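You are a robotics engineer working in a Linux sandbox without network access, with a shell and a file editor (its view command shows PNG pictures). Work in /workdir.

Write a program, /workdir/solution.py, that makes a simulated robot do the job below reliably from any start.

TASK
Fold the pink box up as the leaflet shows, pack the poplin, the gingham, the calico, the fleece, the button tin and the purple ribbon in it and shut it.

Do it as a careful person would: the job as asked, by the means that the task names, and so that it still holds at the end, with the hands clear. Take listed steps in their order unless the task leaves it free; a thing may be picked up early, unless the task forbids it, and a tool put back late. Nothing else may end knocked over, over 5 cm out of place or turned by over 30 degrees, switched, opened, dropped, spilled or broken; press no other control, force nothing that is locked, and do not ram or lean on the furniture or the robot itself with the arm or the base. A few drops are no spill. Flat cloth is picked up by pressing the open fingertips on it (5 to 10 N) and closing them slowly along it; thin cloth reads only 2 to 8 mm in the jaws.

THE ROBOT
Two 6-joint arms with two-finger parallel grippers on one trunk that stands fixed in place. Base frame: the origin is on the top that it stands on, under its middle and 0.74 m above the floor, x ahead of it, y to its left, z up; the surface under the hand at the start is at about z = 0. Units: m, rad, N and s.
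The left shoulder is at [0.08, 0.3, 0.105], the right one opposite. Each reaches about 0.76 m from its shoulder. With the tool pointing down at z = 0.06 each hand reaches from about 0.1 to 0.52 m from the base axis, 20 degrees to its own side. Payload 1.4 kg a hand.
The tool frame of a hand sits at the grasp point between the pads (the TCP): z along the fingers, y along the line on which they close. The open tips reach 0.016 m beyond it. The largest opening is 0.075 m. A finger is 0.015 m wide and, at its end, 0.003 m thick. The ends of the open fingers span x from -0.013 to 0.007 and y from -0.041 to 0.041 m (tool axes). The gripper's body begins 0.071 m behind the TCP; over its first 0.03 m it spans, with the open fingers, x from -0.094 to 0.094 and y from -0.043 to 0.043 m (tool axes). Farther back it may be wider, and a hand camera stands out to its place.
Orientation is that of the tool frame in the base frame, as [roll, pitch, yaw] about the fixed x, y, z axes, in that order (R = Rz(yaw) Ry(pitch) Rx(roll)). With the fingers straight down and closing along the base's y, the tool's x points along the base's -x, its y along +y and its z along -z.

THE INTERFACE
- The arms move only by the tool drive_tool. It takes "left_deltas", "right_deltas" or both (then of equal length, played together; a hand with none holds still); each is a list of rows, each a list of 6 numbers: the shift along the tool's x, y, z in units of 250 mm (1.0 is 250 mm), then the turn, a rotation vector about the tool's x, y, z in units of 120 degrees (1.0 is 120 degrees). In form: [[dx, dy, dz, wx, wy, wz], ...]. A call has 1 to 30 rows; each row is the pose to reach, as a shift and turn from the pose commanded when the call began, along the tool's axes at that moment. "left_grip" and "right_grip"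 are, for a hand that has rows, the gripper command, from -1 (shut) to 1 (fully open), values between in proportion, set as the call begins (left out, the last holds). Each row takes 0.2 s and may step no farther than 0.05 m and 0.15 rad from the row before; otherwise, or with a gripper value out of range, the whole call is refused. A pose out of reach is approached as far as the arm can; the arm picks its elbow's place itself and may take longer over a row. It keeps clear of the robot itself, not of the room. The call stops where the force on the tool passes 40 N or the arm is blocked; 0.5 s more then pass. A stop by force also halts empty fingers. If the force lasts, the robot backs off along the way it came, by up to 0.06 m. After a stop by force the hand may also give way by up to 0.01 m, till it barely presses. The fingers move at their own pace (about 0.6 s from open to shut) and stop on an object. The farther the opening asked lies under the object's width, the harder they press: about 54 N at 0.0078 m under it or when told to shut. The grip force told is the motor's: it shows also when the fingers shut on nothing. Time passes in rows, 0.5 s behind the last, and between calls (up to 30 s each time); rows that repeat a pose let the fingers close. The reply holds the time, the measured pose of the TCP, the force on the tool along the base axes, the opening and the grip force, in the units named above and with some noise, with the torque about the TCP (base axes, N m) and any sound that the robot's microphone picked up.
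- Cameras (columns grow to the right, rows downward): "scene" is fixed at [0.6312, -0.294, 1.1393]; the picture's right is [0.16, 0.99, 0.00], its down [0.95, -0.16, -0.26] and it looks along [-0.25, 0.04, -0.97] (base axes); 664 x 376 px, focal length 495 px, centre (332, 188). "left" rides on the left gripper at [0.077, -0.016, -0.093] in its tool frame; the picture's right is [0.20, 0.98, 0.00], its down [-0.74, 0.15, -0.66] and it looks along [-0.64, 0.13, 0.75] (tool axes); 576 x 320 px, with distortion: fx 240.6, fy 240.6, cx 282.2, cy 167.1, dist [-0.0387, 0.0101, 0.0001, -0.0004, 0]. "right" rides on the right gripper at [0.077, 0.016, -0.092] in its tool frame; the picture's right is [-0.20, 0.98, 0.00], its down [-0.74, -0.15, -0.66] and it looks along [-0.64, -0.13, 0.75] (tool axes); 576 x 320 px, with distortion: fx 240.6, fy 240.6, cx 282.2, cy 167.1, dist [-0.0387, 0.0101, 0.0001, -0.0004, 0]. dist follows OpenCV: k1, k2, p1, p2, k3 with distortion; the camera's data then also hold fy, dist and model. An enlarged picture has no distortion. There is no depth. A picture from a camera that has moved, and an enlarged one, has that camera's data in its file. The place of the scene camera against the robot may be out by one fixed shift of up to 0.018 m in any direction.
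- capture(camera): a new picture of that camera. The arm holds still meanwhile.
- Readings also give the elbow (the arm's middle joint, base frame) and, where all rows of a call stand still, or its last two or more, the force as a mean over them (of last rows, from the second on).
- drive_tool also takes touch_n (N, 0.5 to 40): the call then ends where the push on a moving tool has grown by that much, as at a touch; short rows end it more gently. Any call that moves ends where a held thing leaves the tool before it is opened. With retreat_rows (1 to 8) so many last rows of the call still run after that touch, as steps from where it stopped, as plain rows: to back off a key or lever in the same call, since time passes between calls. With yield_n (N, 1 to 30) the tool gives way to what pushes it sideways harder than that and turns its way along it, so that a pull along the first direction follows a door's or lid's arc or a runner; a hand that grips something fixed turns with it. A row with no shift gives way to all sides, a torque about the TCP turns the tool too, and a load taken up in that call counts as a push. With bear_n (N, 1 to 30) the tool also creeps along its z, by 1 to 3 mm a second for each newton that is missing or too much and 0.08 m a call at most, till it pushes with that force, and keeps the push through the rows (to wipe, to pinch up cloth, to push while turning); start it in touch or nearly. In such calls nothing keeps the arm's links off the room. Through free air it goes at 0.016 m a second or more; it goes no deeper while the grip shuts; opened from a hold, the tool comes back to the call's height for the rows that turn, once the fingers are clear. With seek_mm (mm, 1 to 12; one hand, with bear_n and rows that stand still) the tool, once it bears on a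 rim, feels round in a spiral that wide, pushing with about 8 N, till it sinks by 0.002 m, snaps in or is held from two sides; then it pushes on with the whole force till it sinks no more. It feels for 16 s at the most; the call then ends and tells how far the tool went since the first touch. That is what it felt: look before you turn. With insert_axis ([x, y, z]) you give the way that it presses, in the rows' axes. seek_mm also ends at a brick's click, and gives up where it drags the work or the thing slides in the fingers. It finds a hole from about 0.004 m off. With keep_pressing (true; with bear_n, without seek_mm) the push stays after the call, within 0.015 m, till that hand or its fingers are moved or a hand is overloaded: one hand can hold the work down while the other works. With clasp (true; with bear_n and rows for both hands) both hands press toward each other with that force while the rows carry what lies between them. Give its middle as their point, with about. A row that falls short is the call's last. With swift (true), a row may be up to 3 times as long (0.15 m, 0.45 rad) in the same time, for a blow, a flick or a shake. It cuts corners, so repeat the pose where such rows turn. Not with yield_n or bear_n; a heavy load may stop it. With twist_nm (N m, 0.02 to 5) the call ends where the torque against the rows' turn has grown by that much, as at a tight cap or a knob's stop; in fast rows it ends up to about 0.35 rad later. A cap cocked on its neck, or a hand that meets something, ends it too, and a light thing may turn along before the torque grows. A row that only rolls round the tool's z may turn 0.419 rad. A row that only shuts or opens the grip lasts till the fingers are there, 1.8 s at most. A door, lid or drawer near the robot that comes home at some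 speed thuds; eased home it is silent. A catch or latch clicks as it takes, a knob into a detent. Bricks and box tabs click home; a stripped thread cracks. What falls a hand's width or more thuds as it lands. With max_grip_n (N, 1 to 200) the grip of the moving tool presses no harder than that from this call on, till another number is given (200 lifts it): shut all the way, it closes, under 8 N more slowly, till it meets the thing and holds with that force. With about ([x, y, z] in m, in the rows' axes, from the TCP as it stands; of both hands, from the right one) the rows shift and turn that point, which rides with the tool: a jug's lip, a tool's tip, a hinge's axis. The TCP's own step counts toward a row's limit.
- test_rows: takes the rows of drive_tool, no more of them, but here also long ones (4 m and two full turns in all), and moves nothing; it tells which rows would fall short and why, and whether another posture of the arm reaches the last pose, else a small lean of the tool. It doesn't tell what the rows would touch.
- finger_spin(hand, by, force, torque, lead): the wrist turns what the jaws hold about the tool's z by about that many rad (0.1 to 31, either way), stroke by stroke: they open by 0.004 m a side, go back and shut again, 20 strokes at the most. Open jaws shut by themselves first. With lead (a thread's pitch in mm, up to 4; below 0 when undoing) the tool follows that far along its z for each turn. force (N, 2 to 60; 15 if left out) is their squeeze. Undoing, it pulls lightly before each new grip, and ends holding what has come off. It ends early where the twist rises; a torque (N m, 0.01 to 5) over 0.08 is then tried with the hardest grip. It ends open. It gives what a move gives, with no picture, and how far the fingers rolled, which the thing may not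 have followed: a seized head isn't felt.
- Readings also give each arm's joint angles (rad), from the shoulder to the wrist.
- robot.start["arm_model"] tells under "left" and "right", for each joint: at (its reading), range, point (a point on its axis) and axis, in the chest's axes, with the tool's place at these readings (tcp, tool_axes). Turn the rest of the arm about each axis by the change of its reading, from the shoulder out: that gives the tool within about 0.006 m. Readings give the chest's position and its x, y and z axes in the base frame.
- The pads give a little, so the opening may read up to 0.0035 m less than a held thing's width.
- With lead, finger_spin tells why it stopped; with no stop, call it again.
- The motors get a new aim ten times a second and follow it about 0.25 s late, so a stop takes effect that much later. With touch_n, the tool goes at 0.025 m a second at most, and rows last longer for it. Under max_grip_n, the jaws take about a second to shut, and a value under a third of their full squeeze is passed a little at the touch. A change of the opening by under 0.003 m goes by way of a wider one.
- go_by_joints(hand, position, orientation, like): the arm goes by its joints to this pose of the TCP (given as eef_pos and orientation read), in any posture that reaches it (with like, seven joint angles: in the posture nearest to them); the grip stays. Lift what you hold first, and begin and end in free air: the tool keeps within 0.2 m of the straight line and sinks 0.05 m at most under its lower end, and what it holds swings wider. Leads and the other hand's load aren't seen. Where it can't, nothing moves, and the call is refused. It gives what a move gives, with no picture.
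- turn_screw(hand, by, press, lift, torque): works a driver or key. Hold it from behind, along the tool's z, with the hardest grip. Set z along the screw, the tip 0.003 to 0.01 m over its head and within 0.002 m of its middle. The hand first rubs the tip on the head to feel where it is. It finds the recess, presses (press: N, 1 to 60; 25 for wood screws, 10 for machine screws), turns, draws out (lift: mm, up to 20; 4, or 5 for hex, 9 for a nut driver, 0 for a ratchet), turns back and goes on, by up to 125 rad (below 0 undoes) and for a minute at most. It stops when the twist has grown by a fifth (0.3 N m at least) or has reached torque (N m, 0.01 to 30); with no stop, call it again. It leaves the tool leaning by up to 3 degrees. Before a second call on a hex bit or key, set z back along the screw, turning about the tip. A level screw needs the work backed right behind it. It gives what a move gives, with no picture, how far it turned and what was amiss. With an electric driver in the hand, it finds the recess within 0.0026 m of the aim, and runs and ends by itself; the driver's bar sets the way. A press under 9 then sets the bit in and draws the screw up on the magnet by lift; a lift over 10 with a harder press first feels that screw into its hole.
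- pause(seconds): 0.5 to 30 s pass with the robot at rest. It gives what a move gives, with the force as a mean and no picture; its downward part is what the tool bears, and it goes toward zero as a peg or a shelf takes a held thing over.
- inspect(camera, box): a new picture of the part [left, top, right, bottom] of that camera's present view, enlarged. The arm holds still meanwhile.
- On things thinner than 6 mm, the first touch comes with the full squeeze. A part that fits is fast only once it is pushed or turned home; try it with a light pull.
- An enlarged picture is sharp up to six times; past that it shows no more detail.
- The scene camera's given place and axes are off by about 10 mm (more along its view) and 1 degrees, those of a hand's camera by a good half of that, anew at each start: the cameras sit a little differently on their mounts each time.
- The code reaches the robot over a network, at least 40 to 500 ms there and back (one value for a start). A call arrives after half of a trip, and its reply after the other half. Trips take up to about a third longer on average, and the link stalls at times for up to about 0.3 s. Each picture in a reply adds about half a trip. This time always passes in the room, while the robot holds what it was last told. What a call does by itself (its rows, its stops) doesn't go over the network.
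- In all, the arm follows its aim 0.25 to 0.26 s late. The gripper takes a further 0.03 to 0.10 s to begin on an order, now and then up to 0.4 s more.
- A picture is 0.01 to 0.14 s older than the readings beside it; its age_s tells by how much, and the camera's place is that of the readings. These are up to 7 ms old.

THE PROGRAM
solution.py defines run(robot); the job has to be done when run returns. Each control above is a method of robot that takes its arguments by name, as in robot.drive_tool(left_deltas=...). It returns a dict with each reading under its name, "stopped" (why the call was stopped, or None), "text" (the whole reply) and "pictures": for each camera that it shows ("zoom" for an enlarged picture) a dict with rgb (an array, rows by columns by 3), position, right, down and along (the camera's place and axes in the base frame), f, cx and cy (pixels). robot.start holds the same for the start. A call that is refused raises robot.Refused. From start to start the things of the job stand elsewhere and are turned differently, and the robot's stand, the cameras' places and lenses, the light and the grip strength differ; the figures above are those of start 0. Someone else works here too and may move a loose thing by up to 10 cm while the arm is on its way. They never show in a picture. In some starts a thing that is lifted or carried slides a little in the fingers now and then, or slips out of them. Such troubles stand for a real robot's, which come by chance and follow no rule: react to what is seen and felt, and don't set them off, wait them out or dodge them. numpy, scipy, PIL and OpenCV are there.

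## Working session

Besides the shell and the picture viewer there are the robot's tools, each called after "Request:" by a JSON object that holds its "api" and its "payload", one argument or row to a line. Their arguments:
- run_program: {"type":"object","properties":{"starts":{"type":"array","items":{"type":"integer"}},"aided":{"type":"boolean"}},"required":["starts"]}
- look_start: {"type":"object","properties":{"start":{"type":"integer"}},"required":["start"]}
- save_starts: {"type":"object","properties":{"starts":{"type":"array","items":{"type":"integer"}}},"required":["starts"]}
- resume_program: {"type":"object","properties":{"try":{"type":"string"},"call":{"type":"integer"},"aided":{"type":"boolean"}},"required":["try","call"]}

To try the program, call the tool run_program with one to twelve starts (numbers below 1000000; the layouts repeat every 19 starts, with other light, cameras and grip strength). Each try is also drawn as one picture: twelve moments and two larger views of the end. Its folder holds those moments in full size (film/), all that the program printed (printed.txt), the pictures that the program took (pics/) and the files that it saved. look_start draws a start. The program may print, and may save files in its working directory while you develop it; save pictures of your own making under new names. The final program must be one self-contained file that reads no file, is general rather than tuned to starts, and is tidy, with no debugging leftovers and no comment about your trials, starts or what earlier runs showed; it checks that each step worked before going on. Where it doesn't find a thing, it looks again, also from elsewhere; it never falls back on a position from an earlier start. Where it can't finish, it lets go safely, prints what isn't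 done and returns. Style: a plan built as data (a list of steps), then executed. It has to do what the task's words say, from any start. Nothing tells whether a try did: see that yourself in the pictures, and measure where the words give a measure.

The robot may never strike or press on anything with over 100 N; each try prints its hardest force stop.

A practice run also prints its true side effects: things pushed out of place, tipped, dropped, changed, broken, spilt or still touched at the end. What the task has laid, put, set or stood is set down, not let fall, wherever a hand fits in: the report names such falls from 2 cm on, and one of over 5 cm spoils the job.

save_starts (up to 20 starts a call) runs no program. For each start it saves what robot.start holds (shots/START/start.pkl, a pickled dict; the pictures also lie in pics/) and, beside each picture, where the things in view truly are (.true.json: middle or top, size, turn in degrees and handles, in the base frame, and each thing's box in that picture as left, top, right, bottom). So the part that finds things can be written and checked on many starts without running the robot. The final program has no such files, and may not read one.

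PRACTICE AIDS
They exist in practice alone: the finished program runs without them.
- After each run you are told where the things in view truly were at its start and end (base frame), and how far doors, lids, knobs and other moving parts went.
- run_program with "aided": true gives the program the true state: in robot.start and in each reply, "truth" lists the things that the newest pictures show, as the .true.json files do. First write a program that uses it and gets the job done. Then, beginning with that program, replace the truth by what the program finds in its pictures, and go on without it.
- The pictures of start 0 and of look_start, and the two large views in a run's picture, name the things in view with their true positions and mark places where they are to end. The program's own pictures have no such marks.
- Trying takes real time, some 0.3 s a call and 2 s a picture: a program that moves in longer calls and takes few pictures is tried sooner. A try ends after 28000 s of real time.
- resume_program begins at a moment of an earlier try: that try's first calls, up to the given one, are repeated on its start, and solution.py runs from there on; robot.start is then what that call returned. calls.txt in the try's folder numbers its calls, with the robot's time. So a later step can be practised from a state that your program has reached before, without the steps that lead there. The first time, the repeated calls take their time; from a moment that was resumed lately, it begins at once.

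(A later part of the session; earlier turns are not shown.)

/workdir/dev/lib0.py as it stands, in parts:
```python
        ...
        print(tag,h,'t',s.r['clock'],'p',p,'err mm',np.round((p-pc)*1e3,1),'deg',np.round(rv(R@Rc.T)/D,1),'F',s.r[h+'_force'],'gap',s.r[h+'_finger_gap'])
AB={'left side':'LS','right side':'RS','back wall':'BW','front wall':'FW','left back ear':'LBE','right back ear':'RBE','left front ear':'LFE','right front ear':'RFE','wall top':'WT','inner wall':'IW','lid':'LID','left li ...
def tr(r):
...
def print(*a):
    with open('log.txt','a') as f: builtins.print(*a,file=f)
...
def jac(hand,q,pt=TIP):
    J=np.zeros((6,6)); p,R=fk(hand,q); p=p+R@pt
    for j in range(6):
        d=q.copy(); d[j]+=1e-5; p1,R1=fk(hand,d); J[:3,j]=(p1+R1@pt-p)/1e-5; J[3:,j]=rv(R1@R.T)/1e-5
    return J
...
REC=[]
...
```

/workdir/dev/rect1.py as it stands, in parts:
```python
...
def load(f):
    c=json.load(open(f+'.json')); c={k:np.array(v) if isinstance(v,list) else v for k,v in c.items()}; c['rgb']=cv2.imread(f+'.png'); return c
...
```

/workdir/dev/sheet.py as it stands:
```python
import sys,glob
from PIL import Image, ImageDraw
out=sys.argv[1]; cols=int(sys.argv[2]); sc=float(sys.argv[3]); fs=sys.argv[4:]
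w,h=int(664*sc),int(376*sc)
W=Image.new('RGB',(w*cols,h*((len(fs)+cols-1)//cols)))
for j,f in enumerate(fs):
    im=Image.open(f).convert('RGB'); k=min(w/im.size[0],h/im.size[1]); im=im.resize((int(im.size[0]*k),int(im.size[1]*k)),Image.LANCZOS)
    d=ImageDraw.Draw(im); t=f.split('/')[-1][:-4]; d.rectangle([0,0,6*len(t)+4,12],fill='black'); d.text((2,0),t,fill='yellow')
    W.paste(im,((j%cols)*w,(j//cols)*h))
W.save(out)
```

View /workdir/pics/a.png

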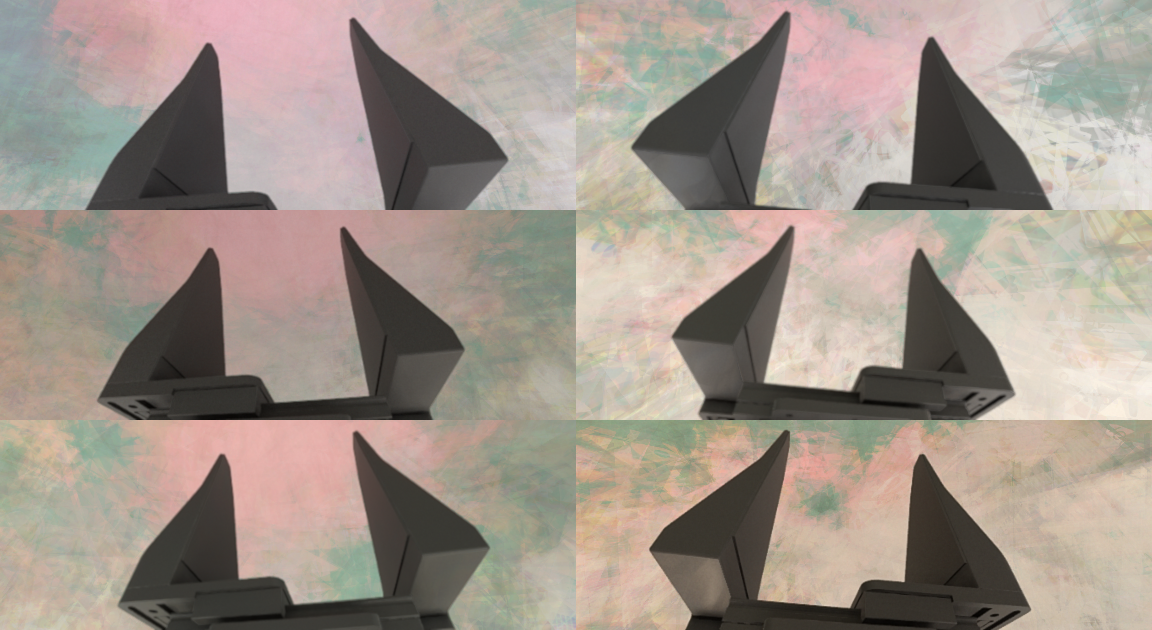

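```bash
cd /workdir; mkdir -p src; cat > src/a_geometry.py <<'EOF'
import itertools

import cv2
import numpy as np
from scipy.ndimage import map_coordinates
from scipy.optimize import least_squares
from scipy.spatial.transform import Rotation

# ---------------------------------------------------------------- geometry
# Poses are 4 x 4 matrices in metres. Angles are in degrees, but for the arms' joints.

MM = 1e-3
DEG = np.pi / 180
X, Y, Z = np.eye(3)


class Failed(Exception):
    """A step did not have its effect, or cannot be carried out."""


def vec(*parts):
    return np.array(parts, float)


def mm(*parts):
    return vec(*parts) * MM


def norm(v):
    return np.linalg.norm(v, axis=-1)


def unit(v):
    return v / (norm(v)[..., None] + 1e-12)


def rot(rotvec):
    """The rotation matrix of a rotation vector given in degrees."""
    return cv2.Rodrigues(np.asarray(rotvec, float) * DEG)[0]


def rotvec(R):
    return Rotation.from_matrix(R).as_rotvec() / DEG


def pose(p=(0, 0, 0), R=np.eye(3)):
    T = np.eye(4)
    T[:3, :3], T[:3, 3] = R, p
    return T


def inv(T):
    return pose(-T[:3, :3].T @ T[:3, 3], T[:3, :3].T)


def apply(T, points):
    return points @ T[:3, :3].T + T[:3, 3]


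def turned(point, turn):
    """The motion that turns by a rotation vector about a point."""
    R = rot(turn)
    return pose(point - R @ point, R)


def flat(x, y, yaw):
    return pose((x, y, 0), rot(Z * yaw))


def yaw_of(T):
    return np.arctan2(T[1, 0], T[0, 0]) / DEG


def wrap(angle, period=360):
    return (angle + period / 2) % period - period / 2


def axes_along(z, x):
    z = unit(z)
    x = unit(x - z * (z @ x))
    return np.c_[x, np.cross(z, x), z]


def between(A, B, t):
    return pose(A[:3, 3] + t * (B[:3, 3] - A[:3, 3]), A[:3, :3] @ rot(t * rotvec(A[:3, :3].T @ B[:3, :3])))


def apart(A, B):
    """How far two poses differ: metres and degrees."""
    return norm(A[:3, 3] - B[:3, 3]), norm(rotvec(A[:3, :3].T @ B[:3, :3]))


EOF
cat > src/b_arm.py <<'EOF'
# ---------------------------------------------------------------- the arms

UPPER, FORE, WRIST, TOOL = vec(0, 0, 0.264), vec(-0.06, 0, 0.245), vec(0, 0, 0.074), vec(0.044, 0, 0.1663)
JOINT_LOW = vec(-2.58, -1.53, 0.45, -1.53, -1.53, -2.05)
JOINT_HIGH = vec(2.58, 2.05, 3.05, 1.53, 1.53, 2.05)
STIFFNESS = vec(80, 80, 80, 10, 10, 10)             # N m / rad of the motors
FLEX = vec(0, 0.045, 0.03, 0.45, 0.6, 0) * DEG      # rad / N m that the readings don't show
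DOWN = np.diag([-1.0, 1, -1])
TIP = mm(0, 0, 16)
OPEN = 75
HAND_HULL = mm(*[(x, s * y, z) for s in (-1, 1) for x, y, z in
                 ((0, 41, 16), (94, 43, -70), (-94, 43, -50), (110, 20, -90), (0, 65, -55))])


def tip_at(point, R, tip=TIP):
    """The pose of the TCP that puts a point of the tool at a place."""
    return pose(point - R @ tip, R)


class Arm:
    """One arm's kinematics, with what the calibration finds out about it."""

    def __init__(self, side, start):
        self.side = side
        self.foot = vec(0.06, 0.3 if side == "left" else -0.3, 0.1049)
        self.base = np.eye(4)
        self.offset = np.zeros(6)
        self.read(start)
        self.command = self.reading
        self.goal = self.now
        self.mount = inv(self.reading) @ Picture(start["pictures"][side]).camera

    def read(self, reply):
        get = lambda name: reply[f"{self.side}_{name}"]
        self.reading = pose(get("eef_pos"), Rotation.from_euler("xyz", get("orientation")).as_matrix())
        self.force = vec(*reply.get(f"{self.side}_mean force", get("force")))
        self.gap = get("finger_gap") / MM

    def chain(self, q):
        """A point on each joint's axis, these axes, and the pose of the TCP."""
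        q = q / DEG
        swing = rot(Z * q[0])
        upper, fore, wrist = (swing @ rot(Y * a) for a in np.cumsum(q[1:4]))
        R = wrist @ rot(X * q[4]) @ rot(Z * q[5])
        points = np.cumsum([self.foot, 0.02 * swing[:, 0], upper @ UPPER, fore @ FORE, wrist @ WRIST, R @ TOOL], 0)
        return points, np.array([Z, *[swing[:, 1]] * 3, wrist[:, 0], R[:, 2]]), pose(points[5], R)

    def solve(self, T):
        """The joint angles for a pose as it is read; out of reach, the elbow goes past its range."""
        p = apply(T, -TOOL) - self.foot
        swing = np.arctan2(p[1], p[0])
        M = rot(-Z * swing / DEG) @ T[:3, :3]
        pitch = (np.arctan2(M[0, 2], M[2, 2]) + 0.5) % (2 * np.pi) - 0.5
        r, z = np.hypot(p[0], p[1]) - 0.02 - WRIST[2] * np.sin(pitch), p[2] - WRIST[2] * np.cos(pitch)
        a, b = UPPER[2], np.hypot(FORE[0], FORE[2])
        bend = np.arccos(np.clip((r * r + z * z - a * a - b * b) / (2 * a * b), -1, 1))
        shoulder = np.arctan2(r, z) - np.arctan2(b * np.sin(bend), a + b * np.cos(bend))
        elbow = bend - np.arctan2(FORE[0], FORE[2])
        return vec(swing, shoulder, elbow, pitch - shoulder - elbow,
                   -np.arcsin(np.clip(M[1, 2], -1, 1)), np.arctan2(M[1, 0], M[1, 1]))

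    def sag(self, q):
        """How far the links' weight bends each joint beyond its reading."""
        points, axes, T = self.chain(q)
        masses = vec(0, 1.4, 1.0, 0.45, 0.4, 0.7)
        centres = np.array([points[0], points[1:3].mean(0), points[2:4].mean(0), points[4],
                            apply(T, -TOOL[2] * Z), apply(T, vec(0.008, 0, -0.09))])
        beyond = lambda v: np.cumsum(v[::-1], 0)[::-1]
        levers = beyond(masses[:, None] * centres) - beyond(masses)[:, None] * points
        return FLEX * 9.81 * (axes[:, 1] * levers[:, 0] - axes[:, 0] * levers[:, 1])

    def true_pose(self, q):
        return self.base @ self.chain(q + self.offset + self.sag(q))[2]

    def joints(self, T):
        """The joint readings at which the TCP truly stands at a pose."""
        q = self.solve(inv(self.base) @ T) - self.offset
        return q - self.sag(q)

    def slack(self, T):
        """How far the nearest joint is from its end at a pose (rad; below 0 it is out of reach)."""
        q = self.joints(T)
        return min((q - JOINT_LOW).min(), (JOINT_HIGH - q).min())

    def pressing(self, T, force, tip=TIP):
        """The pose to command so that the soft joints, held at T, push with that force."""
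        q = self.joints(T)
        points, axes, tool = self.chain(q)
        return self.true_pose(q + np.cross(axes, apply(tool, tip) - points) @ force / STIFFNESS)

    @property
    def now(self):
        return self.true_pose(self.solve(self.reading))

    def swing_to(self, start, end):
        """A way between two poses along which all joints turn evenly."""
        a, b = self.joints(start), self.joints(end)
        count = int(np.abs(b - a).max() / 0.08) + 1
        return [self.true_pose(a + (b - a) * i / count) for i in range(1, count)] + [end]


class Body:
    """Moves the hands along true poses, and takes pictures."""

    def __init__(self, robot):
        self.robot = robot
        self.left, self.right = self.arms = Arm("left", robot.start), Arm("right", robot.start)
        self.heard = ""

    def read(self, reply):
        for arm in self.arms:
            arm.read(reply)
        self.heard += "".join(line for line in reply["text"].splitlines() if "click" in line)

    def move(self, arm, way, step=40, turn=7.5, gap=None, rest=0, **options):
        """Go through the poses, a row taking at most step mm and turn degrees. False if it was cut short."""
        rows, last = [], arm.goal
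        for T in way:
            shift, angle = apart(last, T)
            count = int(max(shift / (step * MM), angle / turn) * 0.999) + 1
            rows += [between(last, T, (i + 1) / count) for i in range(count)]
            last = T
        rows += [last] * rest
        if min(arm.slack(T) for T in rows) < min(0, arm.slack(arm.goal)) - 1e-6:
            raise Failed(f"a place is out of the {arm.side} arm's reach")
        if gap is not None:
            options[f"{arm.side}_grip"] = float(2 * gap / OPEN - 1)
        for first in range(0, len(rows), 30):
            part = rows[first:first + 30]
            commands = [arm.chain(arm.joints(T))[2] for T in part]
            deltas = [inv(arm.command) @ T for T in commands]
            options[f"{arm.side}_deltas"] = [np.r_[T[:3, 3] / 0.25, rotvec(T[:3, :3]) / 120].tolist() for T in deltas]
            reply = self.robot.drive_tool(**options)
            self.read(reply)
            arm.command, arm.goal = commands[-1], part[-1]
            if reply["stopped"] or "out of reach" in reply["text"]:
                for each in self.arms if reply["stopped"] else [arm]:
                    each.command, each.goal = each.reading, each.now
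                return False
        return True

    def grip(self, arm, gap, **options):
        self.move(arm, [], gap=gap, rest=4, **options)
        return arm.gap

    def travel(self, arm, T, above=60, **options):
        """Go to a pose through the free air, the whole hand staying so many mm above the table."""
        height = lambda P: apply(P, HAND_HULL)[:, 2].min()
        ends = [pose(Z * max(0, above * MM - height(P))) @ P for P in (arm.goal, T)]
        way = [self.within_reach(arm, pose(Z * max(0, above * MM - height(P))) @ P)
               for P in [ends[0]] + arm.swing_to(*ends)]
        if not self.move(arm, thin_out(arm.goal, way + [T]), **options):
            raise Failed(f"the {arm.side} arm was stopped on its way")

    @staticmethod
    def within_reach(arm, T):
        """The pose, leant outward about the fingertips as far as the arm needs it."""
        tip = apply(T, TIP)
        across = unit(np.cross(tip - arm.foot, Z))
        leant = (turned(tip, across * lean) @ T for lean in range(0, 60, 2))
        return next((P for P in leant if arm.slack(P) > 0.02), T)

    def picture(self, arm=None):
        name = arm.side if arm else "scene"
        if arm:
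            self.read(self.robot.pause(seconds=0.5))
        picture = Picture(self.robot.capture(camera=name)["pictures"][name])
        if arm:
            picture.joints = arm.solve(arm.reading)
            picture.camera = arm.now @ arm.mount
        return picture


def thin_out(start, way):
    """Leave out the poses of a way that one row can skip."""
    kept = [start]
    for T, following in zip(way, way[1:]):
        shift, angle = apart(kept[-1], following)
        if shift > 0.03 or angle > 7:
            kept.append(T)
    return kept[1:] + way[-1:]


EOF
cat > src/c_picture.py <<'EOF'
# ---------------------------------------------------------------- pictures

def sample(image, pixels):
    return map_coordinates(image, [pixels[..., 1], pixels[..., 0]], order=1, mode="nearest")


def blur(image, sigma):
    return cv2.GaussianBlur(image, (0, 0), sigma)


def grow(mask, size):
    return cv2.dilate(mask.astype(np.uint8), np.ones((size, size), np.uint8)) > 0


class Picture:
    """A picture freed of distortion, its camera's pose, and what its colours tell."""

    def __init__(self, data):
        self.f, self.centre = data["f"], vec(data["cx"], data["cy"]) - 0.5
        left, _, right = np.linalg.svd(np.c_[data["right"], data["down"], data["along"]])
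        self.camera = pose(data["position"], left @ right)
        self.joints = None
        rgb = np.asarray(data["rgb"], np.float32)
        if data.get("dist") is not None:
            lens = lambda fy: vec((self.f, 0, self.centre[0]), (0, fy, self.centre[1]), (0, 0, 1))
            rgb = cv2.undistort(rgb, lens(data["fy"]), vec(*data["dist"]), None, lens(self.f))
        self.rgb = rgb
        r, g, b = cv2.split(blur(rgb, 0.8))
        total = r + g + b + 30
        self.light = np.log(total)
        self.rosy = r + b - 2 * g
        self.pink = (self.rosy > 0.05 * total) & (r > b)
        self.green = (g - r > 0.035 * total) & (g >= b)
        smooth = cv2.blur(rgb, (5, 5))
        dark = (smooth.max(2) < 125) & (np.ptp(smooth, axis=2) < 14)
        self.hidden = grow(~grow(~dark, 3), 11).astype(np.float32)

    def project(self, points):
        """The pixels of the points, and their depths."""
        local = apply(inv(self.camera), points)
        depth = np.maximum(local[..., 2], 1e-3)
        return self.centre + self.f * local[..., :2] / depth[..., None], depth

    def rays(self, pixels):
        local = np.concatenate([(pixels - self.centre) / self.f, np.ones_like(pixels[..., :1])], -1)
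        return local @ self.camera[:3, :3].T

    def shows(self, pixels):
        inside = ((pixels > 4) & (pixels < vec(*self.light.shape[::-1]) - 5)).all(-1)
        return inside & (sample(self.hidden, pixels) < 0.5)

    def from_above(self, image, corner, size, cell, height=0.0):
        """The image laid on a level plane: columns along x and rows along y, from that corner."""
        corners = vec((0, 0), (1, 0), (1, 1), (0, 1)) * size
        pixels = self.project(np.c_[corner + corners * cell, [height] * 4])[0]
        warp = cv2.getPerspectiveTransform(np.float32(pixels), np.float32(corners))
        return cv2.warpPerspective(np.float32(image), warp, tuple(size))


EOF
cat > src/d_box.py <<'EOF'
# ---------------------------------------------------------------- the box
# The box's frame: the origin under the middle of its floor, x to its right, y toward the lid, z up.

CARD = 3 * MM


def mirrored(half):
    return half + [(-x, y) for x, y in half[::-1]]


def panel_table():
    """name: (parent, a point of the crease, the way the panel runs from it, outline), flat and in mm."""
    table = {
        "floor": (None, (0, 0), (0, 1), mirrored([(101.5, -71.6), (101.5, 71.6)])),
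        "front wall": ("floor", (0, -71.6), (0, -1), mirrored([(103, -110.6), (103, -71.6)])),
        "wall top": ("front wall", (0, -110.6), (0, -1), mirrored([(99, -117.2), (99, -110.6)])),
        "inner wall": ("wall top", (0, -117.2), (0, -1), mirrored(
            [(38.8, -154), (38.8, -156.8), (73.5, -156.8), (73.5, -154), (95.8, -154), (98.8, -117.2)])),
        "back wall": ("floor", (0, 71.6), (0, 1), mirrored([(102, 71.6), (102, 110.3)])),
        "lid": ("back wall", (0, 110.3), (0, 1), mirrored([(97.4, 110.3), (97.4, 243.4)])),
        "flap": ("lid", (0, 243.4), (0, 1), mirrored([(92.6, 243.4), (80.2, 275.4)])),
    }
    for side, s in (("left", -1), ("right", 1)):
        for name, parent, point, way, outline in (
                ("side", "floor", (101.5, 0), (1, 0), [(101.5, -68.2), (140.7, -68.2), (140.7, 68.2), (101.5, 68.2)]),
                ("front ear", f"{side} side", (122, -68.2), (0, -1),
                 [(105.2, -68.2), (105.2, -117.6), (129, -117.6), (138.8, -98.4), (138.8, -68.2)]),
                ("back ear", f"{side} side", (122, 68.2), (0, 1),
                 [(138.8, 68.2), (138.8, 95.4), (128.6, 115.4), (105.2, 115.4), (105.2, 68.2)]),
                ("wing", "lid", (96.8, 180), (1, 0), [(96.8, 119), (109.4, 124), (116.4, 131), (122.3, 140.2),
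                                                      (128.1, 152), (128.1, 225.6), (96.8, 238.7)])):
            table[f"{side} {name}"] = (parent, (s * point[0], point[1]), (s * way[0], way[1]),
                                       [(s * x, y) for x, y in outline[::s]])
    return table


class Panel:
    def __init__(self, name, parent, point, way, outline):
        self.name, self.parent = name, parent
        self.crease = mm(*point, 1.5)
        self.way = vec(*way, 0)
        self.axis = np.cross(self.way, Z)
        self.outline = mm(*[(x, y, 1.5) for x, y in outline])
        rim, along = [], []
        for a, b in zip(self.outline, np.roll(self.outline, -1, 0)):
            length = norm(b - a)
            for d in np.linspace(3 * MM, length - 3 * MM, int(length / (5 * MM))) if length > 9 * MM else []:
                rim.append(a + d * unit(b - a))
                along.append(unit(b - a))
        self.rim, self.along = np.array(rim), np.array(along)


PANELS = {name: Panel(name, *entry) for name, entry in panel_table().items()}


def lineage(name):
    return [] if name is None else [name] + lineage(PANELS[name].parent)


class Box:
    """Where the box is believed to lie, and how far each crease is folded."""

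    def __init__(self, T, angles=None):
        self.T = T
        self.angles = dict(angles or dict.fromkeys(PANELS, 0.0))

    def changed(self, angles):
        return Box(self.T, {**self.angles, **angles})

    def frames(self):
        """For each panel, the motion from its place in the flat blank to where it is."""
        frames = {None: self.T}
        for name, panel in PANELS.items():
            frames[name] = frames[panel.parent] @ turned(panel.crease, panel.axis * self.angles[name])
        return frames

    def cover(self, picture, frames=None):
        """The part of a picture that the box should cover."""
        frames = frames or self.frames()
        mask = np.zeros(picture.light.shape, np.uint8)
        for name, panel in PANELS.items():
            for face in (-CARD / 2, CARD / 2):
                corners = in_front(picture.camera, apply(frames[name], panel.outline + face * Z))
                if len(corners) > 2:
                    cv2.fillPoly(mask, [np.int32(16 * picture.project(corners)[0])], 1, shift=4)
        return mask

    def outline_matches(self, picture, reach):
        """Points of the box's outline, each with the plane through the camera of the edge seen near it."""
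        frames = self.frames()
        names = np.concatenate([[name] * len(panel.rim) for name, panel in PANELS.items()])
        middle = np.vstack([apply(frames[name], panel.rim) for name, panel in PANELS.items()])
        along = np.vstack([panel.along @ frames[name][:3, :3].T for name, panel in PANELS.items()])
        face = np.vstack([np.tile(frames[name][:3, 2], (len(panel.rim), 1)) for name, panel in PANELS.items()])
        eye = picture.camera[:3, 3]
        out = unit(np.cross(along, middle - eye))
        out *= np.sign((out * np.cross(along, face)).sum(1))[:, None]
        points = middle + face * np.sign((out * face).sum(1))[:, None] * CARD / 2
        pixels, depth = picture.project(points)
        across = unit((out @ picture.camera[:3, :3])[:, :2])
        beside = lambda offsets: pixels[:, None] + offsets[None, :, None] * across[:, None]
        free = sample(np.float32(self.cover(picture, frames)), beside(vec(2, 3.5, 5))).max(1) < 0.5
        offsets = np.arange(-reach - 1, reach + 1.1, 0.5)
        profile = sample(picture.rosy, beside(offsets))
        drop, offsets = profile[:, :-4] - profile[:, 4:], offsets[2:-2]
        best = drop.max(1)
        weight = np.maximum(drop - 0.4 * best[:, None], 0) * (abs(offsets - offsets[drop.argmax(1)][:, None]) < 2.6)
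        shift = (weight * offsets).sum(1) / (weight.sum(1) + 1e-9)
        seen = pixels + across * shift[:, None]
        good = free & picture.shows(pixels) & picture.shows(seen) & (best > 15) & (abs(shift) < reach - 1) & (depth > 0.03)
        planes = np.c_[across, -(across * (seen - picture.centre)).sum(1) / picture.f] * (picture.f / depth)[:, None]
        return names[good], points[good], planes[good]


EOF
cat > src/e_calibrate.py <<'EOF'
# ---------------------------------------------------------------- finding the blank, calibrating the arms

MAP_CORNER, MAP_SIZE, MAP_CELL = vec(-0.25, -0.95), np.array([300, 400]), 4 * MM
FINGER_APEX = mm((3.5, 39, 15.5), (3.5, -39, 15.5))


def find_blank(scene):
    """The flat blank's pose in the scene camera's picture, and the share of it that shows."""
    evidence = scene.from_above(1.0 * scene.pink - 2.0 * scene.green, MAP_CORNER, MAP_SIZE, MAP_CELL)
    half, middle = 62, mm(0, 60, 0)
    best = (-np.inf, None)
    for yaw in range(0, 360, 2):
        shape = np.zeros((2 * half + 1,) * 2, np.float32)
        for panel in PANELS.values():
            corners = ((panel.outline - middle) @ rot(Z * yaw).T)[:, :2] / MAP_CELL + half
            cv2.fillPoly(shape, [np.int32(16 * corners)], 1, shift=4)
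        _, score, _, cell = cv2.minMaxLoc(cv2.matchTemplate(evidence, shape / shape.sum(), cv2.TM_CCORR))
        if score > best[0]:
            best = (score, flat(*(MAP_CORNER + (vec(*cell) + half) * MAP_CELL), yaw) @ pose(-middle))
    return best[1], best[0]


def calibration_poses(arm, T, count):
    """Safe and very different postures from which the hand's camera sees most of the flat blank."""
    rim = apply(T, np.vstack([panel.outline for panel in PANELS.values()]))
    postures = []
    for x, y, z, yaw, roll, lean in itertools.product(
            (0.26, 0.34, 0.42), rim[:, 1].mean() + vec(-0.12, 0, 0.12, 0.24), (0.08, 0.16),
            range(-160, 101, 32), (-40, 0, 40), (0, 25, 50)):
        P = pose((x, y, z), rot(Z * yaw) @ rot(-Y * (lean - 15)) @ rot(X * roll) @ DOWN)
        local = apply(inv(P @ arm.mount), rim)
        u, v = (local[:, :2] / np.maximum(local[:, 2:], 1e-3)).T
        hull = apply(P, HAND_HULL)
        if (np.mean((abs(u) < 1.1) & (v > -0.65) & (v < 0.2)) > 0.6 and hull[:, 2].min() > 0.055
                and hull[:, 0].min() > 0.19 and hull[:, 1].min() > -0.65 and arm.slack(P) > 0.08):
            postures.append(arm.joints(P))
    if len(postures) < count:
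        raise Failed("the blank cannot be looked at from enough sides")
    postures = np.array(postures)
    chosen = [postures[norm(postures - postures.mean(0)).argmax()]]
    while len(chosen) < count:
        chosen.append(postures[norm(postures[:, None] - chosen).min(1).argmax()])
    tour = [arm.joints(arm.goal)]
    while chosen:
        tour.append(chosen.pop(norm(chosen - tour[-1]).argmin()))
    return [arm.true_pose(q) for q in tour[1:]]


def camera_over_blank(picture, T):
    """The camera's pose in the flat blank's frame, and a matrix that weighs errors of that pose."""
    blank = Box(np.eye(4))
    guess = inv(T) @ picture.camera
    evidence = (2.0 * picture.pink - 1) * (1 - picture.hidden)

    def agreement(camera):
        picture.camera = camera
        return evidence[blank.cover(picture) > 0].sum()

    for size in (3, 1):
        guess = max((guess @ pose(R=rot(size * vec(a, b, 0))) for a in range(-2, 3) for b in range(-2, 3)), key=agreement)
    picture.camera = guess
    for reach in (20, 14, 10, 6, 4, 4):
        _, points, planes = blank.outline_matches(picture, reach)
        if len(points) < 70:
            return None
        local = apply(inv(picture.camera), points)
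        fit = least_squares(lambda x: (apply(inv(pose(x[:3] * MM, rot(x[3:]))), local) * planes).sum(1),
                            np.zeros(6), loss="cauchy", f_scale=reach / 5)
        picture.camera = picture.camera @ pose(fit.x[:3] * MM, rot(fit.x[3:]))
    if np.mean(abs(fit.fun) < 0.7) < 0.8:
        return None
    spread = 0.25 * np.linalg.inv(fit.jac.T @ fit.jac + 1e-6 * np.eye(6)) + np.diag([0.4 ** 2] * 3 + [0.12 ** 2] * 3)
    return picture.camera, np.linalg.cholesky(np.linalg.inv(spread)).T


def finger_apexes(pictures, mount):
    """The pixels of the two open fingertips, which stand still in all pictures of a hand's camera."""
    light = np.exp(np.percentile([picture.light for picture in pictures], 70, axis=0))
    local = apply(inv(mount), FINGER_APEX)
    apexes = []
    for u, v in np.int32(pictures[0].centre + pictures[0].f * local[:, :2] / local[:, 2:]):
        patch = cv2.resize(light[v - 40:v + 50, u - 45:u + 45], None, fx=4, fy=4, interpolation=cv2.INTER_CUBIC)
        labels = cv2.connectedComponents(np.uint8(patch < (np.percentile(patch, 3) + np.median(patch)) / 2))[1]
        rows, columns = np.nonzero(labels == np.bincount(labels[labels > 0]).argmax())
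        apexes.append(vec(u - 45, v - 40) + vec(columns[rows < rows.min() + 12].mean(), rows.min()) / 4 - 0.375)
    return np.array(apexes)


def fit_arm(arm, pictures, T):
    """Fit the arm's base, joint offsets and camera mount to its pictures of the flat blank, lying at T."""
    apexes = finger_apexes(pictures, arm.mount)
    sights = [(picture.joints + arm.sag(picture.joints), camera_over_blank(picture, T)) for picture in pictures]
    sights = [(q, inv(T @ found[0]), found[1]) for q, found in sights if found]
    if len(sights) < 0.6 * len(pictures):
        raise Failed(f"the {arm.side} camera does not find the blank")
    spread = vec(30, 30, 8, 0.5, 1.5, 3, 0.01, 0.7, 0.7, 3, 3, 3, 8, 8, 8, 0.5, 0.5, 0.5)

    def unpack(x):
        return (pose(x[:3] * MM) @ turned(T[:3, 3], x[3:6]), x[6:12] * DEG,
                pose(x[12:15] * MM) @ arm.mount @ pose(R=rot(x[15:])))

    def misfit(x):
        base, offset, mount = unpack(x)
        errors = [(weight, seen @ base @ arm.chain(q + offset)[2] @ mount) for q, seen, weight in sights]
        local = apply(inv(mount), FINGER_APEX)
        tips = pictures[0].centre + pictures[0].f * local[:, :2] / local[:, 2:] - apexes
        return np.concatenate([weight @ np.r_[E[:3, 3] / MM, rotvec(E[:3, :3])] for weight, E in errors]
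                              + [tips.ravel() / TIP_PIXELS, x / spread])

    fit = least_squares(misfit, np.zeros(18), x_scale=spread)
    fit = least_squares(misfit, fit.x, x_scale=spread, loss="cauchy", f_scale=2.5)
    if np.mean(abs(fit.fun) < 3) < 0.85:
        raise Failed(f"the {arm.side} camera's pictures of the blank disagree")
    arm.base, arm.offset, arm.mount = unpack(fit.x)
    arm.goal = arm.true_pose(arm.solve(arm.command))
    return fit


TIP_PIXELS = 1.0


EOF
cat > dev/load.py <<'EOF'
import glob,pickle,json,time,sys
for _f in sorted(glob.glob('/workdir/src/[a-y]_*.py')): exec(compile(open(_f).read(),_f,'exec'))
np.set_printoptions(precision=2,suppress=True,linewidth=200)
EOF
cat > dev/t1.py <<'EOF'
exec(open('dev/load.py').read())
for s in range(19):
    st=pickle.load(open(f'shots/{s}/start.pkl','rb')); t=[t for t in json.load(open(f'shots/{s}/pics/000_scene.true.json'))['things'] if t['name']=='pink box'][0]
    t0=time.time(); T,sc=find_blank(Picture(st['pictures']['scene'])); t1=time.time()
    n=[]
    for h in ('right','left'):
        try: n.append(len(calibration_poses(Arm(h,st),T,12)))
        except Failed: n.append(0)
    print(s,'%.2f'%sc,(T[:2,3]-t['centre'][:2])*1e3,round(wrap(yaw_of(T)-t['yaw'])),n,'%.1f %.1f'%(t1-t0,time.time()-t1))
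EOF
python3 dev/t1.py
cat > dev/t2.py <<'EOF'
exec(open('dev/load.py').read())
TIP_PIXELS=1000; O=[]
for s in (2,12,15):
    run=f'runs/015_start{s}'; st=pickle.load(open(f'shots/{s}/start.pkl','rb')); c,B,out=pickle.load(open(run+'/cal.pkl','rb')); REC=pickle.load(open(run+'/rec.pkl','rb'))
    for h in ('right','left'):
        arm=Arm(h,st); P=[]
        for k,r,cmd in out:
            if k==h:
                arm.read([x for k,x in REC if np.allclose(k[h][0],cmd[0])][0]); p=Picture(r['pictures'][h]); p.joints=arm.solve(p.camera@inv(arm.mount)); P.append(p)
        ap=finger_apexes(P,arm.mount); t0=time.time()
        fit=fit_arm(arm,P,pose(c,B)); print(s,h,(len(fit.fun)-22)//6,len(P),fit.x,'rms %.2f'%np.sqrt(np.mean(fit.fun**2)),fit.fun[-22:-18]*1000,'%.0fs'%(time.time()-t0)); O.append((arm.mount,ap))
def res(x):
    A=mm((x[0],x[1],15.5),(x[0],-x[1],15.5)); return np.array([(p.centre+p.f*apply(inv(m),A)[:,:2]/apply(inv(m),A)[:,2:]-ap).ravel() for m,ap in O]).ravel()
f=least_squares(res,[3,39]); print(f.x,f.fun.reshape(-1,4))
EOF
python3 dev/t2.py
```

```text
0 0.72 [1. 0.] -1 [12, 12] 0.3 0.3
1 0.58 [-12.33 -31.27] 1 [0, 12] 0.3 0.3
2 0.82 [23.    8.96] 1 [12, 12] 0.3 0.3
3 0.56 [-1.33 11.27] 1 [0, 12] 0.3 0.3
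4 0.64 [-6.58  1.65] 1 [0, 12] 0.3 0.3
5 0.88 [-5.94 37.46] 1 [0, 12] 0.3 0.3
6 0.76 [  4.27 -17.33] 0 [0, 12] 0.3 0.3
7 0.70 [-21.48   4.63] -1 [0, 12] 0.3 0.3
8 0.89 [-18.48 -14.37] -1 [0, 12] 0.3 0.3
9 0.66 [-6.58 13.09] 0 [0, 12] 0.3 0.3
10 0.86 [12.46 -9.94] -1 [12, 12] 0.3 0.3
11 0.56 [ -9.58 -18.65] -1 [0, 12] 0.3 0.3
12 0.64 [18.42  8.65] 1 [12, 12] 0.3 0.3
13 0.69 [-18.48  -2.37] 0 [12, 12] 0.3 0.3
14 0.94 [-3.37 -1.48] 1 [0, 12] 0.3 0.3
15 0.43 [ 0.67 17.73] 0 [0, 12] 0.3 0.3
16 0.91 [26.42 15.65] -1 [0, 12] 0.3 0.3
17 0.55 [ 1.69 11.53] 1 [0, 12] 0.3 0.3
18 0.65 [8.81 5.4 ] 0 [0, 12] 0.3 0.3Traceback (most recent call last):
  File "/workdir/dev/t2.py", line 11, in <module>
    fit=fit_arm(arm,P,pose(c,B)); print(s,h,(len(fit.fun)-22)//6,len(P),fit.x,'rms %.2f'%np.sqrt(np.mean(fit.fun**2)),fit.fun[-22:-18]*1000,'%.0fs'%(time.time()-t0)); O.append((arm.mount,ap))
  File "/workdir/src/e_calibrate.py", line 92, in fit_arm
    sights = [(picture.joints + arm.sag(picture.joints), camera_over_blank(picture, T)) for picture in pictures]
                                                         ~~~~~~~~~~~~~~~~~^^^^^^^^^^^^
  File "/workdir/src/e_calibrate.py", line 60, in camera_over_blank
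    guess = max((guess @ pose(R=rot(size * vec(a, b, 0))) for a in range(-2, 3) for b in range(-2, 3)), key=agreement)
  File "/workdir/src/e_calibrate.py", line 57, in agreement
    return evidence[blank.cover(picture) > 0].sum()
                    ~~~~~~~~~~~^^^^^^^^^
  File "/workdir/src/d_box.py", line 83, in cover
    corners = in_front(picture.camera, apply(frames[name], panel.outline + face * Z))
              ^^^^^^^^
NameError: name 'in_front' is not defined
```

```bash
cd /workdir; python3 - <<'EOF'
import re
def sub(f,a,b):
    s=open(f).read(); assert s.count(a)==1,(f,a,s.count(a)); open(f,'w').write(s.replace(a,b))
sub('src/d_box.py','class Box:','''def in_front(camera, corners):
    """The part of a polygon that lies in front of a camera."""
    depth = apply(inv(camera), corners)[:, 2] - 0.02
    if depth.min() > 0:
        return corners
    kept = []
    for a, b, da, db in zip(corners, np.roll(corners, -1, 0), depth, np.roll(depth, -1)):
        kept += [a] * int(da > 0) + ([a + (b - a) * da / (da - db)] if da * db < 0 else [])
    return np.array(kept)


class Box:''')
sub('src/e_calibrate.py','''        if (np.mean((abs(u) < 1.1) & (v > -0.65) & (v < 0.2)) > 0.6 and hull[:, 2].min() > 0.055
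                and hull[:, 0].min() > 0.19 and hull[:, 1].min() > -0.65 and arm.slack(P) > 0.08):
            postures.append(arm.joints(P))
    if len(postures) < count:
        raise Failed("the blank cannot be looked at from enough sides")
    postures = np.array(postures)
''','''        shown = np.mean((abs(u) < 1.1) & (v > -0.65) & (v < 0.3))
        if shown > 0.35 and (hull.min(0) > (0.19, -0.65, 0.055)).all() and arm.slack(P) > 0.08:
            postures.append((-shown, *arm.joints(P)))
    if len(postures) < count:
        raise Failed("the blank cannot be looked at from enough sides")
    postures = np.array(sorted(postures))[:8 * count, 1:]
''')
sub('src/e_calibrate.py','''(0.26, 0.34, 0.42), rim[:, 1].mean() + vec(-0.12, 0, 0.12, 0.24), (0.08, 0.16),
            range(-160, 101, 32), (-40, 0, 40), (0, 25, 50)):
        P = pose((x, y, z), rot(Z * yaw) @ rot(-Y * (lean - 15)) @ rot(X * roll) @ DOWN)''','''(0.27, 0.35, 0.43), rim[:, 1].mean() + vec(-0.16, -0.08, 0, 0.08, 0.16, 0.24), (0.09, 0.14),
            range(-175, 126, 25), (-40, -20, 0, 20, 40), (-40, -20, 0, 25)):
        P = pose((x, y, z), rot(Z * yaw) @ rot(-Y * lean) @ rot(X * roll) @ DOWN)''')
sub('src/e_calibrate.py','''def camera_over_blank(picture, T):''','''def roughly_placed(pictures, T):
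    """The blank's pose, shifted to where one hand's pictures agree with it best."""
    for size in (20, 7):
        T = max((pose(size * mm(a, b, 0)) @ T for a in range(-2, 3) for b in range(-2, 3)),
                key=lambda P: Box(P).agreement(pictures))
    return T


def camera_over_blank(picture, T):''')
sub('src/e_calibrate.py','''    evidence = (2.0 * picture.pink - 1) * (1 - picture.hidden)
''','')
sub('src/e_calibrate.py','return evidence[blank.cover(picture) > 0].sum()','return blank.agreement([picture])')
sub('src/e_calibrate.py','''    sights = [(picture.joints + arm.sag(picture.joints), camera_over_blank(picture, T)) for''','''    rough = roughly_placed(pictures, T)
    sights = [(picture.joints + arm.sag(picture.joints), camera_over_blank(picture, rough)) for''')
sub('src/d_box.py','''    def outline_matches(''','''    def agreement(self, pictures):
        """How many pixels the box would cover that are pink, less those that are not."""
        frames = self.frames()
        return sum(float(np.vdot(picture.evidence, self.cover(picture, frames))) for picture in pictures)

    def outline_matches(''')
sub('src/d_box.py','mask = np.zeros(picture.light.shape, np.uint8)','mask = np.zeros(picture.light.shape, np.float32)')
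sub('src/d_box.py','np.float32(self.cover(picture, frames))','self.cover(picture, frames)')
sub('src/c_picture.py','''11).astype(np.float32)
''','''11).astype(np.float32)
        self.evidence = (2 * np.float32(self.pink) - 1) * (1 - self.hidden)
''')
EOF
cat > dev/ed.py <<'EOF'
def sub(f,a,b):
    import glob; f=glob.glob('/workdir/src/'+f+'_*.py')[0] if len(f)==1 else f
    s=open(f).read(); assert s.count(a)==1,(f,a,s.count(a)); open(f,'w').write(s.replace(a,b))
EOF
python3 dev/t1.py | cut -d']' -f2- | tr '\n' ' '; python3 dev/t2.py
```

```text
 -1 [12, 12] 0.3 2.0  1 [12, 12] 0.3 2.0  1 [12, 12] 0.3 2.2  1 [12, 12] 0.3 1.9  1 [12, 12] 0.3 1.9  1 [12, 12] 0.3 2.0  0 [12, 12] 0.3 1.8  -1 [12, 12] 0.3 1.9  -1 [12, 12] 0.3 1.9  0 [12, 12] 0.3 1.9  -1 [12, 12] 0.3 2.0  -1 [12, 12] 0.3 2.0  1 [12, 12] 0.3 2.1  0 [12, 12] 0.3 2.1  1 [12, 12] 0.3 2.0  0 [12, 12] 0.3 2.0  -1 [12, 12] 0.3 2.0  1 [12, 12] 0.3 2.1  0 [12, 12] 0.3 2.0 2 right 44 44 [ 7.4   3.59  3.41  0.11 -1.17  0.99  0.    0.62  0.17  0.75  2.22  0.88 -0.95  1.27  1.72  0.7  -0.12 -0.08] rms 1.00 [-4.05  4.74  1.07  3.27] 8s
2 left 26 26 [ 3.99  5.34  2.52  0.09 -0.64  1.    0.    0.23 -0.29 -0.44  1.96 -0.05 -0.63  0.24  2.11 -0.34 -0.58 -0.48] rms 0.89 [-0.89  5.05  1.94  5.44] 4s
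12 right 40 44 [10.29 -5.18  2.85 -0.11 -1.5  -0.24 -0.    0.72  0.18  1.63 -2.7  -2.66  4.42  6.26 -7.72  0.09 -0.41 -0.56] rms 1.32 [-0.95  3.93  3.71  4.17] 8s
12 left 25 26 [ 11.4   -2.71  -3.99   0.18  -1.2    0.46   0.     0.33  -0.49   2.64  -0.25   2.77   8.86   0.84 -13.46  -0.01  -0.13  -0.04] rms 1.48 [-4.43  1.34 -1.05  2.47] 4s
15 right 44 44 [ 6.74  6.42 -1.02  0.1  -0.53  0.73  0.   -0.15  0.03  1.24  1.68 -1.65  3.59 -2.38 -9.28  0.22 -0.19 -0.19] rms 1.66 [-0.22  5.22  3.93  4.06] 7s
15 left 26 26 [18.44  1.12 -4.39 -0.01 -0.46  0.66  0.   -0.36  0.04  4.03 -0.59 -1.88  1.63  1.56 -6.73  0.32  0.23  0.11] rms 1.31 [-3.99  4.63 -1.92  6.06] 5s
[ 6.43 39.54] [[-3.13 -0.21 -1.91 -0.64]
 [ 2.16  1.08  0.94  0.39]
 [-0.18 -0.61  1.01  0.54]
 [-1.96 -2.2  -1.9  -1.93]
 [ 0.74  0.59  1.37  0.36]
 [-1.3   0.83 -2.89  1.27]]
```

```bash
cd /workdir; python3 - <<'EOF'
exec(open('dev/ed.py').read())
sub('e','mm((3.5, 39, 15.5), (3.5, -39, 15.5))','mm((6.4, 39.3, 15.5), (6.4, -39.3, 15.5))')
sub('e','tips.ravel() / TIP_PIXELS','tips.ravel() / 0.6')
sub('e','''TIP_PIXELS = 1.0


''','')
sub('d','''        return names[good], points[good], planes[good]
''','''        return names[good], points[good], planes[good]

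    def stepped(self, x, creases):
        """The box shifted (mm) and turned along its own axes, and with the creases folded further."""
        return Box(self.T @ pose(x[:3] * MM, rot(x[3:6])),
                   {**self.angles, **{name: self.angles[name] + d for name, d in zip(creases, x[6:])}})

    def fitted(self, pictures, doubt, moved=10):
        """The box as the pictures show it. doubt tells how far each crease may be off, moved how far the box."""
        creases = list(doubt)
        spread = np.r_[moved, moved, 0.3, 0.15, 0.15, moved / 3, list(doubt.values())]
        x = np.zeros(len(spread))
        for size in (1, 1, 0.5, 0.25, 0.12):
            for i in np.flatnonzero(spread * size > 1):
                trials = [x + np.eye(len(x))[i] * spread[i] * size * k for k in (0, -0.5, 0.5, -1, 1)]
                x = max(trials, key=lambda t: self.stepped(t, creases).agreement(pictures) - 10 * norm(t / spread) ** 2)
        for reach in (12, 8, 6, 4, 4):
            box = self.stepped(x, creases)
            rows, errors = map(np.concatenate, zip(*[box.equations(picture, creases, reach) for picture in pictures]))
            change = np.zeros(len(x))
            for _ in range(6):
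                weights = 0.2 / (1 + ((errors + rows @ change) * 4 / reach) ** 2)
                normal = rows.T @ (weights[:, None] * rows) + np.diag(spread ** -2.0)
                change = -np.linalg.solve(normal, rows.T @ (weights * errors) + x / spread ** 2)
            x = x + change
        box = self.stepped(x, creases)
        box.support = int((abs(errors + rows @ change) < 1.5).sum())
        box.doubt = dict(zip(["x", "y", "z", "roll", "pitch", "yaw"] + creases, np.diag(np.linalg.inv(normal)) ** 0.5))
        return box

    def equations(self, picture, creases, reach):
        """The misfit of each matched point in pixels, and how it changes with each number of stepped()."""
        names, points, planes = self.outline_matches(picture, reach)
        normals = planes @ picture.camera[:3, :3].T
        frames = self.frames()
        columns = [normals @ self.T[:3, :3] * MM, np.cross(points - self.T[:3, 3], normals) @ self.T[:3, :3] * DEG]
        for name in creases:
            moves = np.isin(names, [other for other in PANELS if name in lineage(other)])
            lever = points - apply(frames[name], PANELS[name].crease)
            columns.append((moves * (np.cross(lever, normals) @ frames[name][:3, :3] @ PANELS[name].axis) * DEG)[:, None])
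        return np.hstack(columns), (normals * (points - picture.camera[:3, 3])).sum(1)
''')
EOF
cat > src/f_job.py <<'EOF'
# ---------------------------------------------------------------- the job

class Job:
    def __init__(self, robot):
        self.body = Body(robot)
        self.left, self.right = self.body.arms
        self.home = {arm.side: arm.joints(arm.goal) for arm in self.body.arms}
        self.box = None

    def park(self, arm):
        q = self.home[arm.side] + vec(-0.9 if arm is self.right else 0, 0, 0, 0, 0, 0)
        self.body.travel(arm, arm.true_pose(q), above=90)

    def calibrate(self):
        body = self.body
        T, share = find_blank(body.picture())
        for arm, count in ((self.right, 12), (self.left, 9)):
            pictures = []
            for P in calibration_poses(arm, T, count):
                body.travel(arm, P, above=50, gap=OPEN)
                pictures.append(body.picture(arm))
            if arm is self.right:
                T = roughly_placed(pictures, T)
            fit = fit_arm(arm, pictures, T)
            log(arm.side, (len(fit.fun) - 22) // 6, fit.x, np.sqrt(np.mean(fit.fun ** 2)), fit.fun[-22:-18])
            self.park(arm)
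        self.box = Box(T)

    def look(self, arm, doubt=None, moved=10):
        picture = self.body.picture(arm)
        self.box = self.box.fitted([picture], doubt or {}, moved)
        return picture


EOF
cat > dev/harness.py <<'EOF'
import builtins, pickle, glob, os, traceback
np.set_printoptions(precision=2,suppress=True,linewidth=220)
def log(*a):
    with open('log.txt','a') as f: builtins.print(*[round(float(x),2) if isinstance(x,(float,np.floating)) else x for x in a],file=f)
AB={'left side':'LS','right side':'RS','left front ear':'LFE','right front ear':'RFE','front wall':'FW','wall top':'WT','inner wall':'IW','left back ear':'LBE','right back ear':'RBE','back wall':'BW','lid':'LID','left wing':'LW','right wing':'RW','flap':'FL'}
TN={'left wing':'left lid wing','right wing':'right lid wing','flap':'lid flap'}
class Spy:
    n=0; truth={}; fresh=set(); job=None; k=0
    def __init__(s,robot): s.r=robot; s.start=robot.start; s.Refused=robot.Refused
    def __getattr__(s,k):
        def f(**kw):
            r=getattr(s.r,k)(**kw); Spy.n+=1
            if r.get('truth'): Spy.truth={**Spy.truth,**{t['name']:t for t in r['truth']}}; Spy.fresh={t['name'] for t in r['truth']}
            if r.get('stopped'): log('STOP',Spy.n,r['stopped'][:150])
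            for l in r['text'].split('\n'):
                if 'out of reach' in l or 'sound' in l or 'click' in l or 'thud' in l: log('NOTE',Spy.n,l[:200])
            return r
        return f
def tang(n):
    k='pink box '+TN.get(n,n); return Spy.truth[k]['now'] if k in Spy.fresh else None
def tr():
    t=Spy.truth.get('pink box'); s='T[%s %s %s]'%(t['centre'],t['yaw'],t['tilt']) if t and 'pink box' in Spy.fresh else ''
    return s+''.join(' %s%.0f'%(a,tang(n)) for n,a in AB.items() if tang(n) is not None and abs(tang(n))>1.5)
def est(b):
    return 'E[%s %.1f %s]'%(b.T[:3,3]*1e3,yaw_of(b.T),getattr(b,'support',''))+''.join(' %s%.0f'%(a,b.angles[n])+('~%.0f'%b.doubt[n] if getattr(b,'doubt',{}).get(n,0)>1.5 else '') for n,a in AB.items() if abs(b.angles[n])>1.5)
def show(arm,tag='',T=None):
    B=Spy.job.box.T; T=arm.goal if T is None else T
    log(tag,arm.side[0],'tip',np.round(apply(inv(B)@arm.now,TIP)*1e3,1),'err',np.round(B[:3,:3].T@(apply(arm.now,TIP)-apply(T,TIP))*1e3,1),np.round(B[:3,:3].T@rotvec(arm.now[:3,:3]@T[:3,:3].T),1),'F',np.round(B[:3,:3].T@arm.force,1),'gap %.1f'%arm.gap,tr())
def draw(box,pic,tag=''):
    im=np.ascontiguousarray(np.clip(pic.rgb,0,255).astype(np.uint8)[...,::-1]); fr=box.frames()
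    for n,p in PANELS.items():
        c=in_front(pic.camera,apply(fr[n],p.outline))
        if len(c)>2: cv2.polylines(im,[np.int32(16*pic.project(c)[0])],True,(255,0,0),1,cv2.LINE_AA,4)
    return im
_fitted=Box.fitted
def _fit(self,pictures,doubt,moved=10,**k):
    b=_fitted(self,pictures,doubt,moved,**k); log(' fit',Spy.n,est(b),'|',tr())
    for i,p in enumerate(pictures): cv2.imwrite('fit_%04d_%d.png'%(Spy.n,i),draw(b,p))
    pickle.dump(dict(T=self.T,angles=self.angles,doubt=doubt,moved=moved,k=k,pics=[dict(rgb=np.clip(p.rgb+.5,0,255).astype(np.uint8),f=p.f,cx=p.centre[0]+.5,cy=p.centre[1]+.5,position=p.camera[:3,3],right=p.camera[:3,0],down=p.camera[:3,1],along=p.camera[:3,2]) for p in pictures],truth={n:tang(n) for n in AB},out=(b.T,b.angles)),open('fit_%04d.pkl'%Spy.n,'wb'))
    return b
Box.fitted=_fit
def checkpoint(job,i,name):
    robot=job.body.robot; r=robot.pause(seconds=0.5); job.body.robot=None
    pickle.dump((i,Spy.n,Spy.truth,flatten(job)),open('state_%s_%s.pkl'%(r['clock'],r['right_eef_pos'][0]),'wb')); job.body.robot=robot
    log('== done',i,name,'call',Spy.n,'t',r['clock'],tr())
def flatten(job):
    d={k:v for k,v in job.__dict__.items() if k not in('body','left','right','box')}
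    return d,job.left.__dict__,job.right.__dict__,job.box.__dict__,{k:v for k,v in job.body.__dict__.items() if k not in('left','right','arms','robot')}
def restore(robot):
    fs=sorted(glob.glob('/workdir/runs/*/state_*.pkl'),key=lambda f:(abs(float(f.split('state_')[1].split('_')[0])-robot.start['clock'])+100*abs(float(f[:-4].split('_')[-1])-robot.start['right_eef_pos'][0]),-os.path.getmtime(f)))
    i,Spy.n,Spy.truth,(d,l,r,b,bd)=pickle.load(open(fs[0],'rb')); log('resumed',fs[0][14:],robot.start['clock'])
    def mk(c,d): o=c.__new__(c); o.__dict__.update(d); return o
    job=mk(Job,d); job.left,job.right,job.box,job.body=mk(Arm,l),mk(Arm,r),mk(Box,b),mk(Body,bd)
    job.body.robot=robot; job.body.left,job.body.right=job.body.arms=job.left,job.right
    return job,i+1
def run(robot):
    robot=Spy(robot)
    job,first=restore(robot) if robot.start.get('clock',0)>1 else (Job(robot),0)
    Spy.job=job
    try:
        for i,step in enumerate(PLAN):
            if i>=(globals().get('FIRST') or first if first else 0):
                execute(job,step) if 'execute' in globals() else step[0](job,*step[1:])
                checkpoint(job,i,getattr(step[0],'__name__',step[0]))
    except Exception: log(traceback.format_exc()[-900:])
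EOF
cat > dev/mk.sh <<'EOF'
#!/bin/bash
cd /workdir; cat src/[a-y]_*.py dev/harness.py $@ > solution.py; python3 -m py_compile solution.py
EOF
cat > dev/lg.sh <<'EOF'
#!/bin/bash
# log of last run + sheet: lg.sh [glob cols scale first last]
cd /workdir; d=$(ls -dt runs/* | head -1); echo $d; cut -c1-260 $d/log.txt
[ -n "$1" ] && python3 dev/sheet.py pics/a.png ${2:-3} ${3:-0.75} $(ls $d/$1*.png | grep -v /000_ | sed -n ${4:-1},${5:-12}p)
true
EOF
chmod +x dev/*.sh
cat > dev/x1.py <<'EOF'
def drag(j,target,pt=mm(0,50,0),F=10):
    arm=j.right; b=j.body; A=flat(*j.box.T[:2,3],yaw_of(j.box.T)); d=wrap(yaw_of(target)-yaw_of(A))
    def ps(t,z,f):
        p=apply(A,pt)*(1-t)+apply(target,pt)*t
        return arm.pressing(tip_at(p+Z*z*MM,rot(Z*d*(t-.5))@rot(-Y*5)@DOWN),-Z*f)
    b.travel(arm,ps(0,25,0),above=25,gap=OPEN)
    b.move(arm,[ps(0,3,0)],step=15,rest=1); show(arm,'down')
    b.move(arm,[ps(0,3,F/2),ps(0,3,F)],rest=2); show(arm,'press',ps(0,3,0))
    b.move(arm,[ps(t,3,F) for t in np.linspace(0,1,8)],step=20,rest=2); show(arm,'dragged',ps(1,3,0))
    b.move(arm,[ps(1,3,0),ps(1,50,0)]); j.box=Box(target,j.box.angles)
    b.travel(arm,pose((.3,-.32,.12),rot(-Y*5)@DOWN)); j.look(arm,moved=20)
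def hold(j,name,angle,along,depth,lean,dz=0,flip=1):
    p=PANELS[name]; F=j.box.changed({name:angle}).frames()[name]
    R=axes_along(-p.way,flip*p.axis)@rot(-Y*lean)
    return pose(Z*dz*MM)@F@tip_at(p.crease+(along*p.axis+depth*p.way)*MM,R)
def side(j,name):
    arm=j.right; b=j.body; s=PANELS[name].axis[1]
    ps=lambda a,d,dz=0: hold(j,name,a,-48*s,d,35,dz,s)
    log([round(arm.slack(ps(a,12)),2) for a in (40,60,90,120,145)],arm.slack(ps(40,55)))
    b.travel(arm,ps(40,55,10),above=20); j.look(arm,moved=3)
    b.move(arm,[ps(40,55,-20),ps(40,6)],step=15,rest=1); show(arm,'in'); b.picture(arm)
    b.move(arm,[ps(40,12,1)],gap=0,rest=4); show(arm,'shut'); b.picture(arm)
    a0=40
    for a in (40,60,90,110,130,145):
        b.move(arm,[ps(x,12,1) for x in np.linspace(a0,a,6)],rest=2); show(arm,a)
        b.grip(arm,OPEN); b.picture(arm); log('  open',tr())
        if a<145: b.grip(arm,0)
        a0=a
    b.move(arm,[ps(130,20),ps(110,70)]); log(tr())
    b.robot.pause(seconds=30); b.picture(); log('  30s',tr())
PLAN=[(Job.calibrate,),(drag,flat(.527,-.32,90)),(drag,flat(.527,-.32,90)),(side,'left side')]
EOF
dev/mk.sh dev/x1.py
```

```text
(no output)
```

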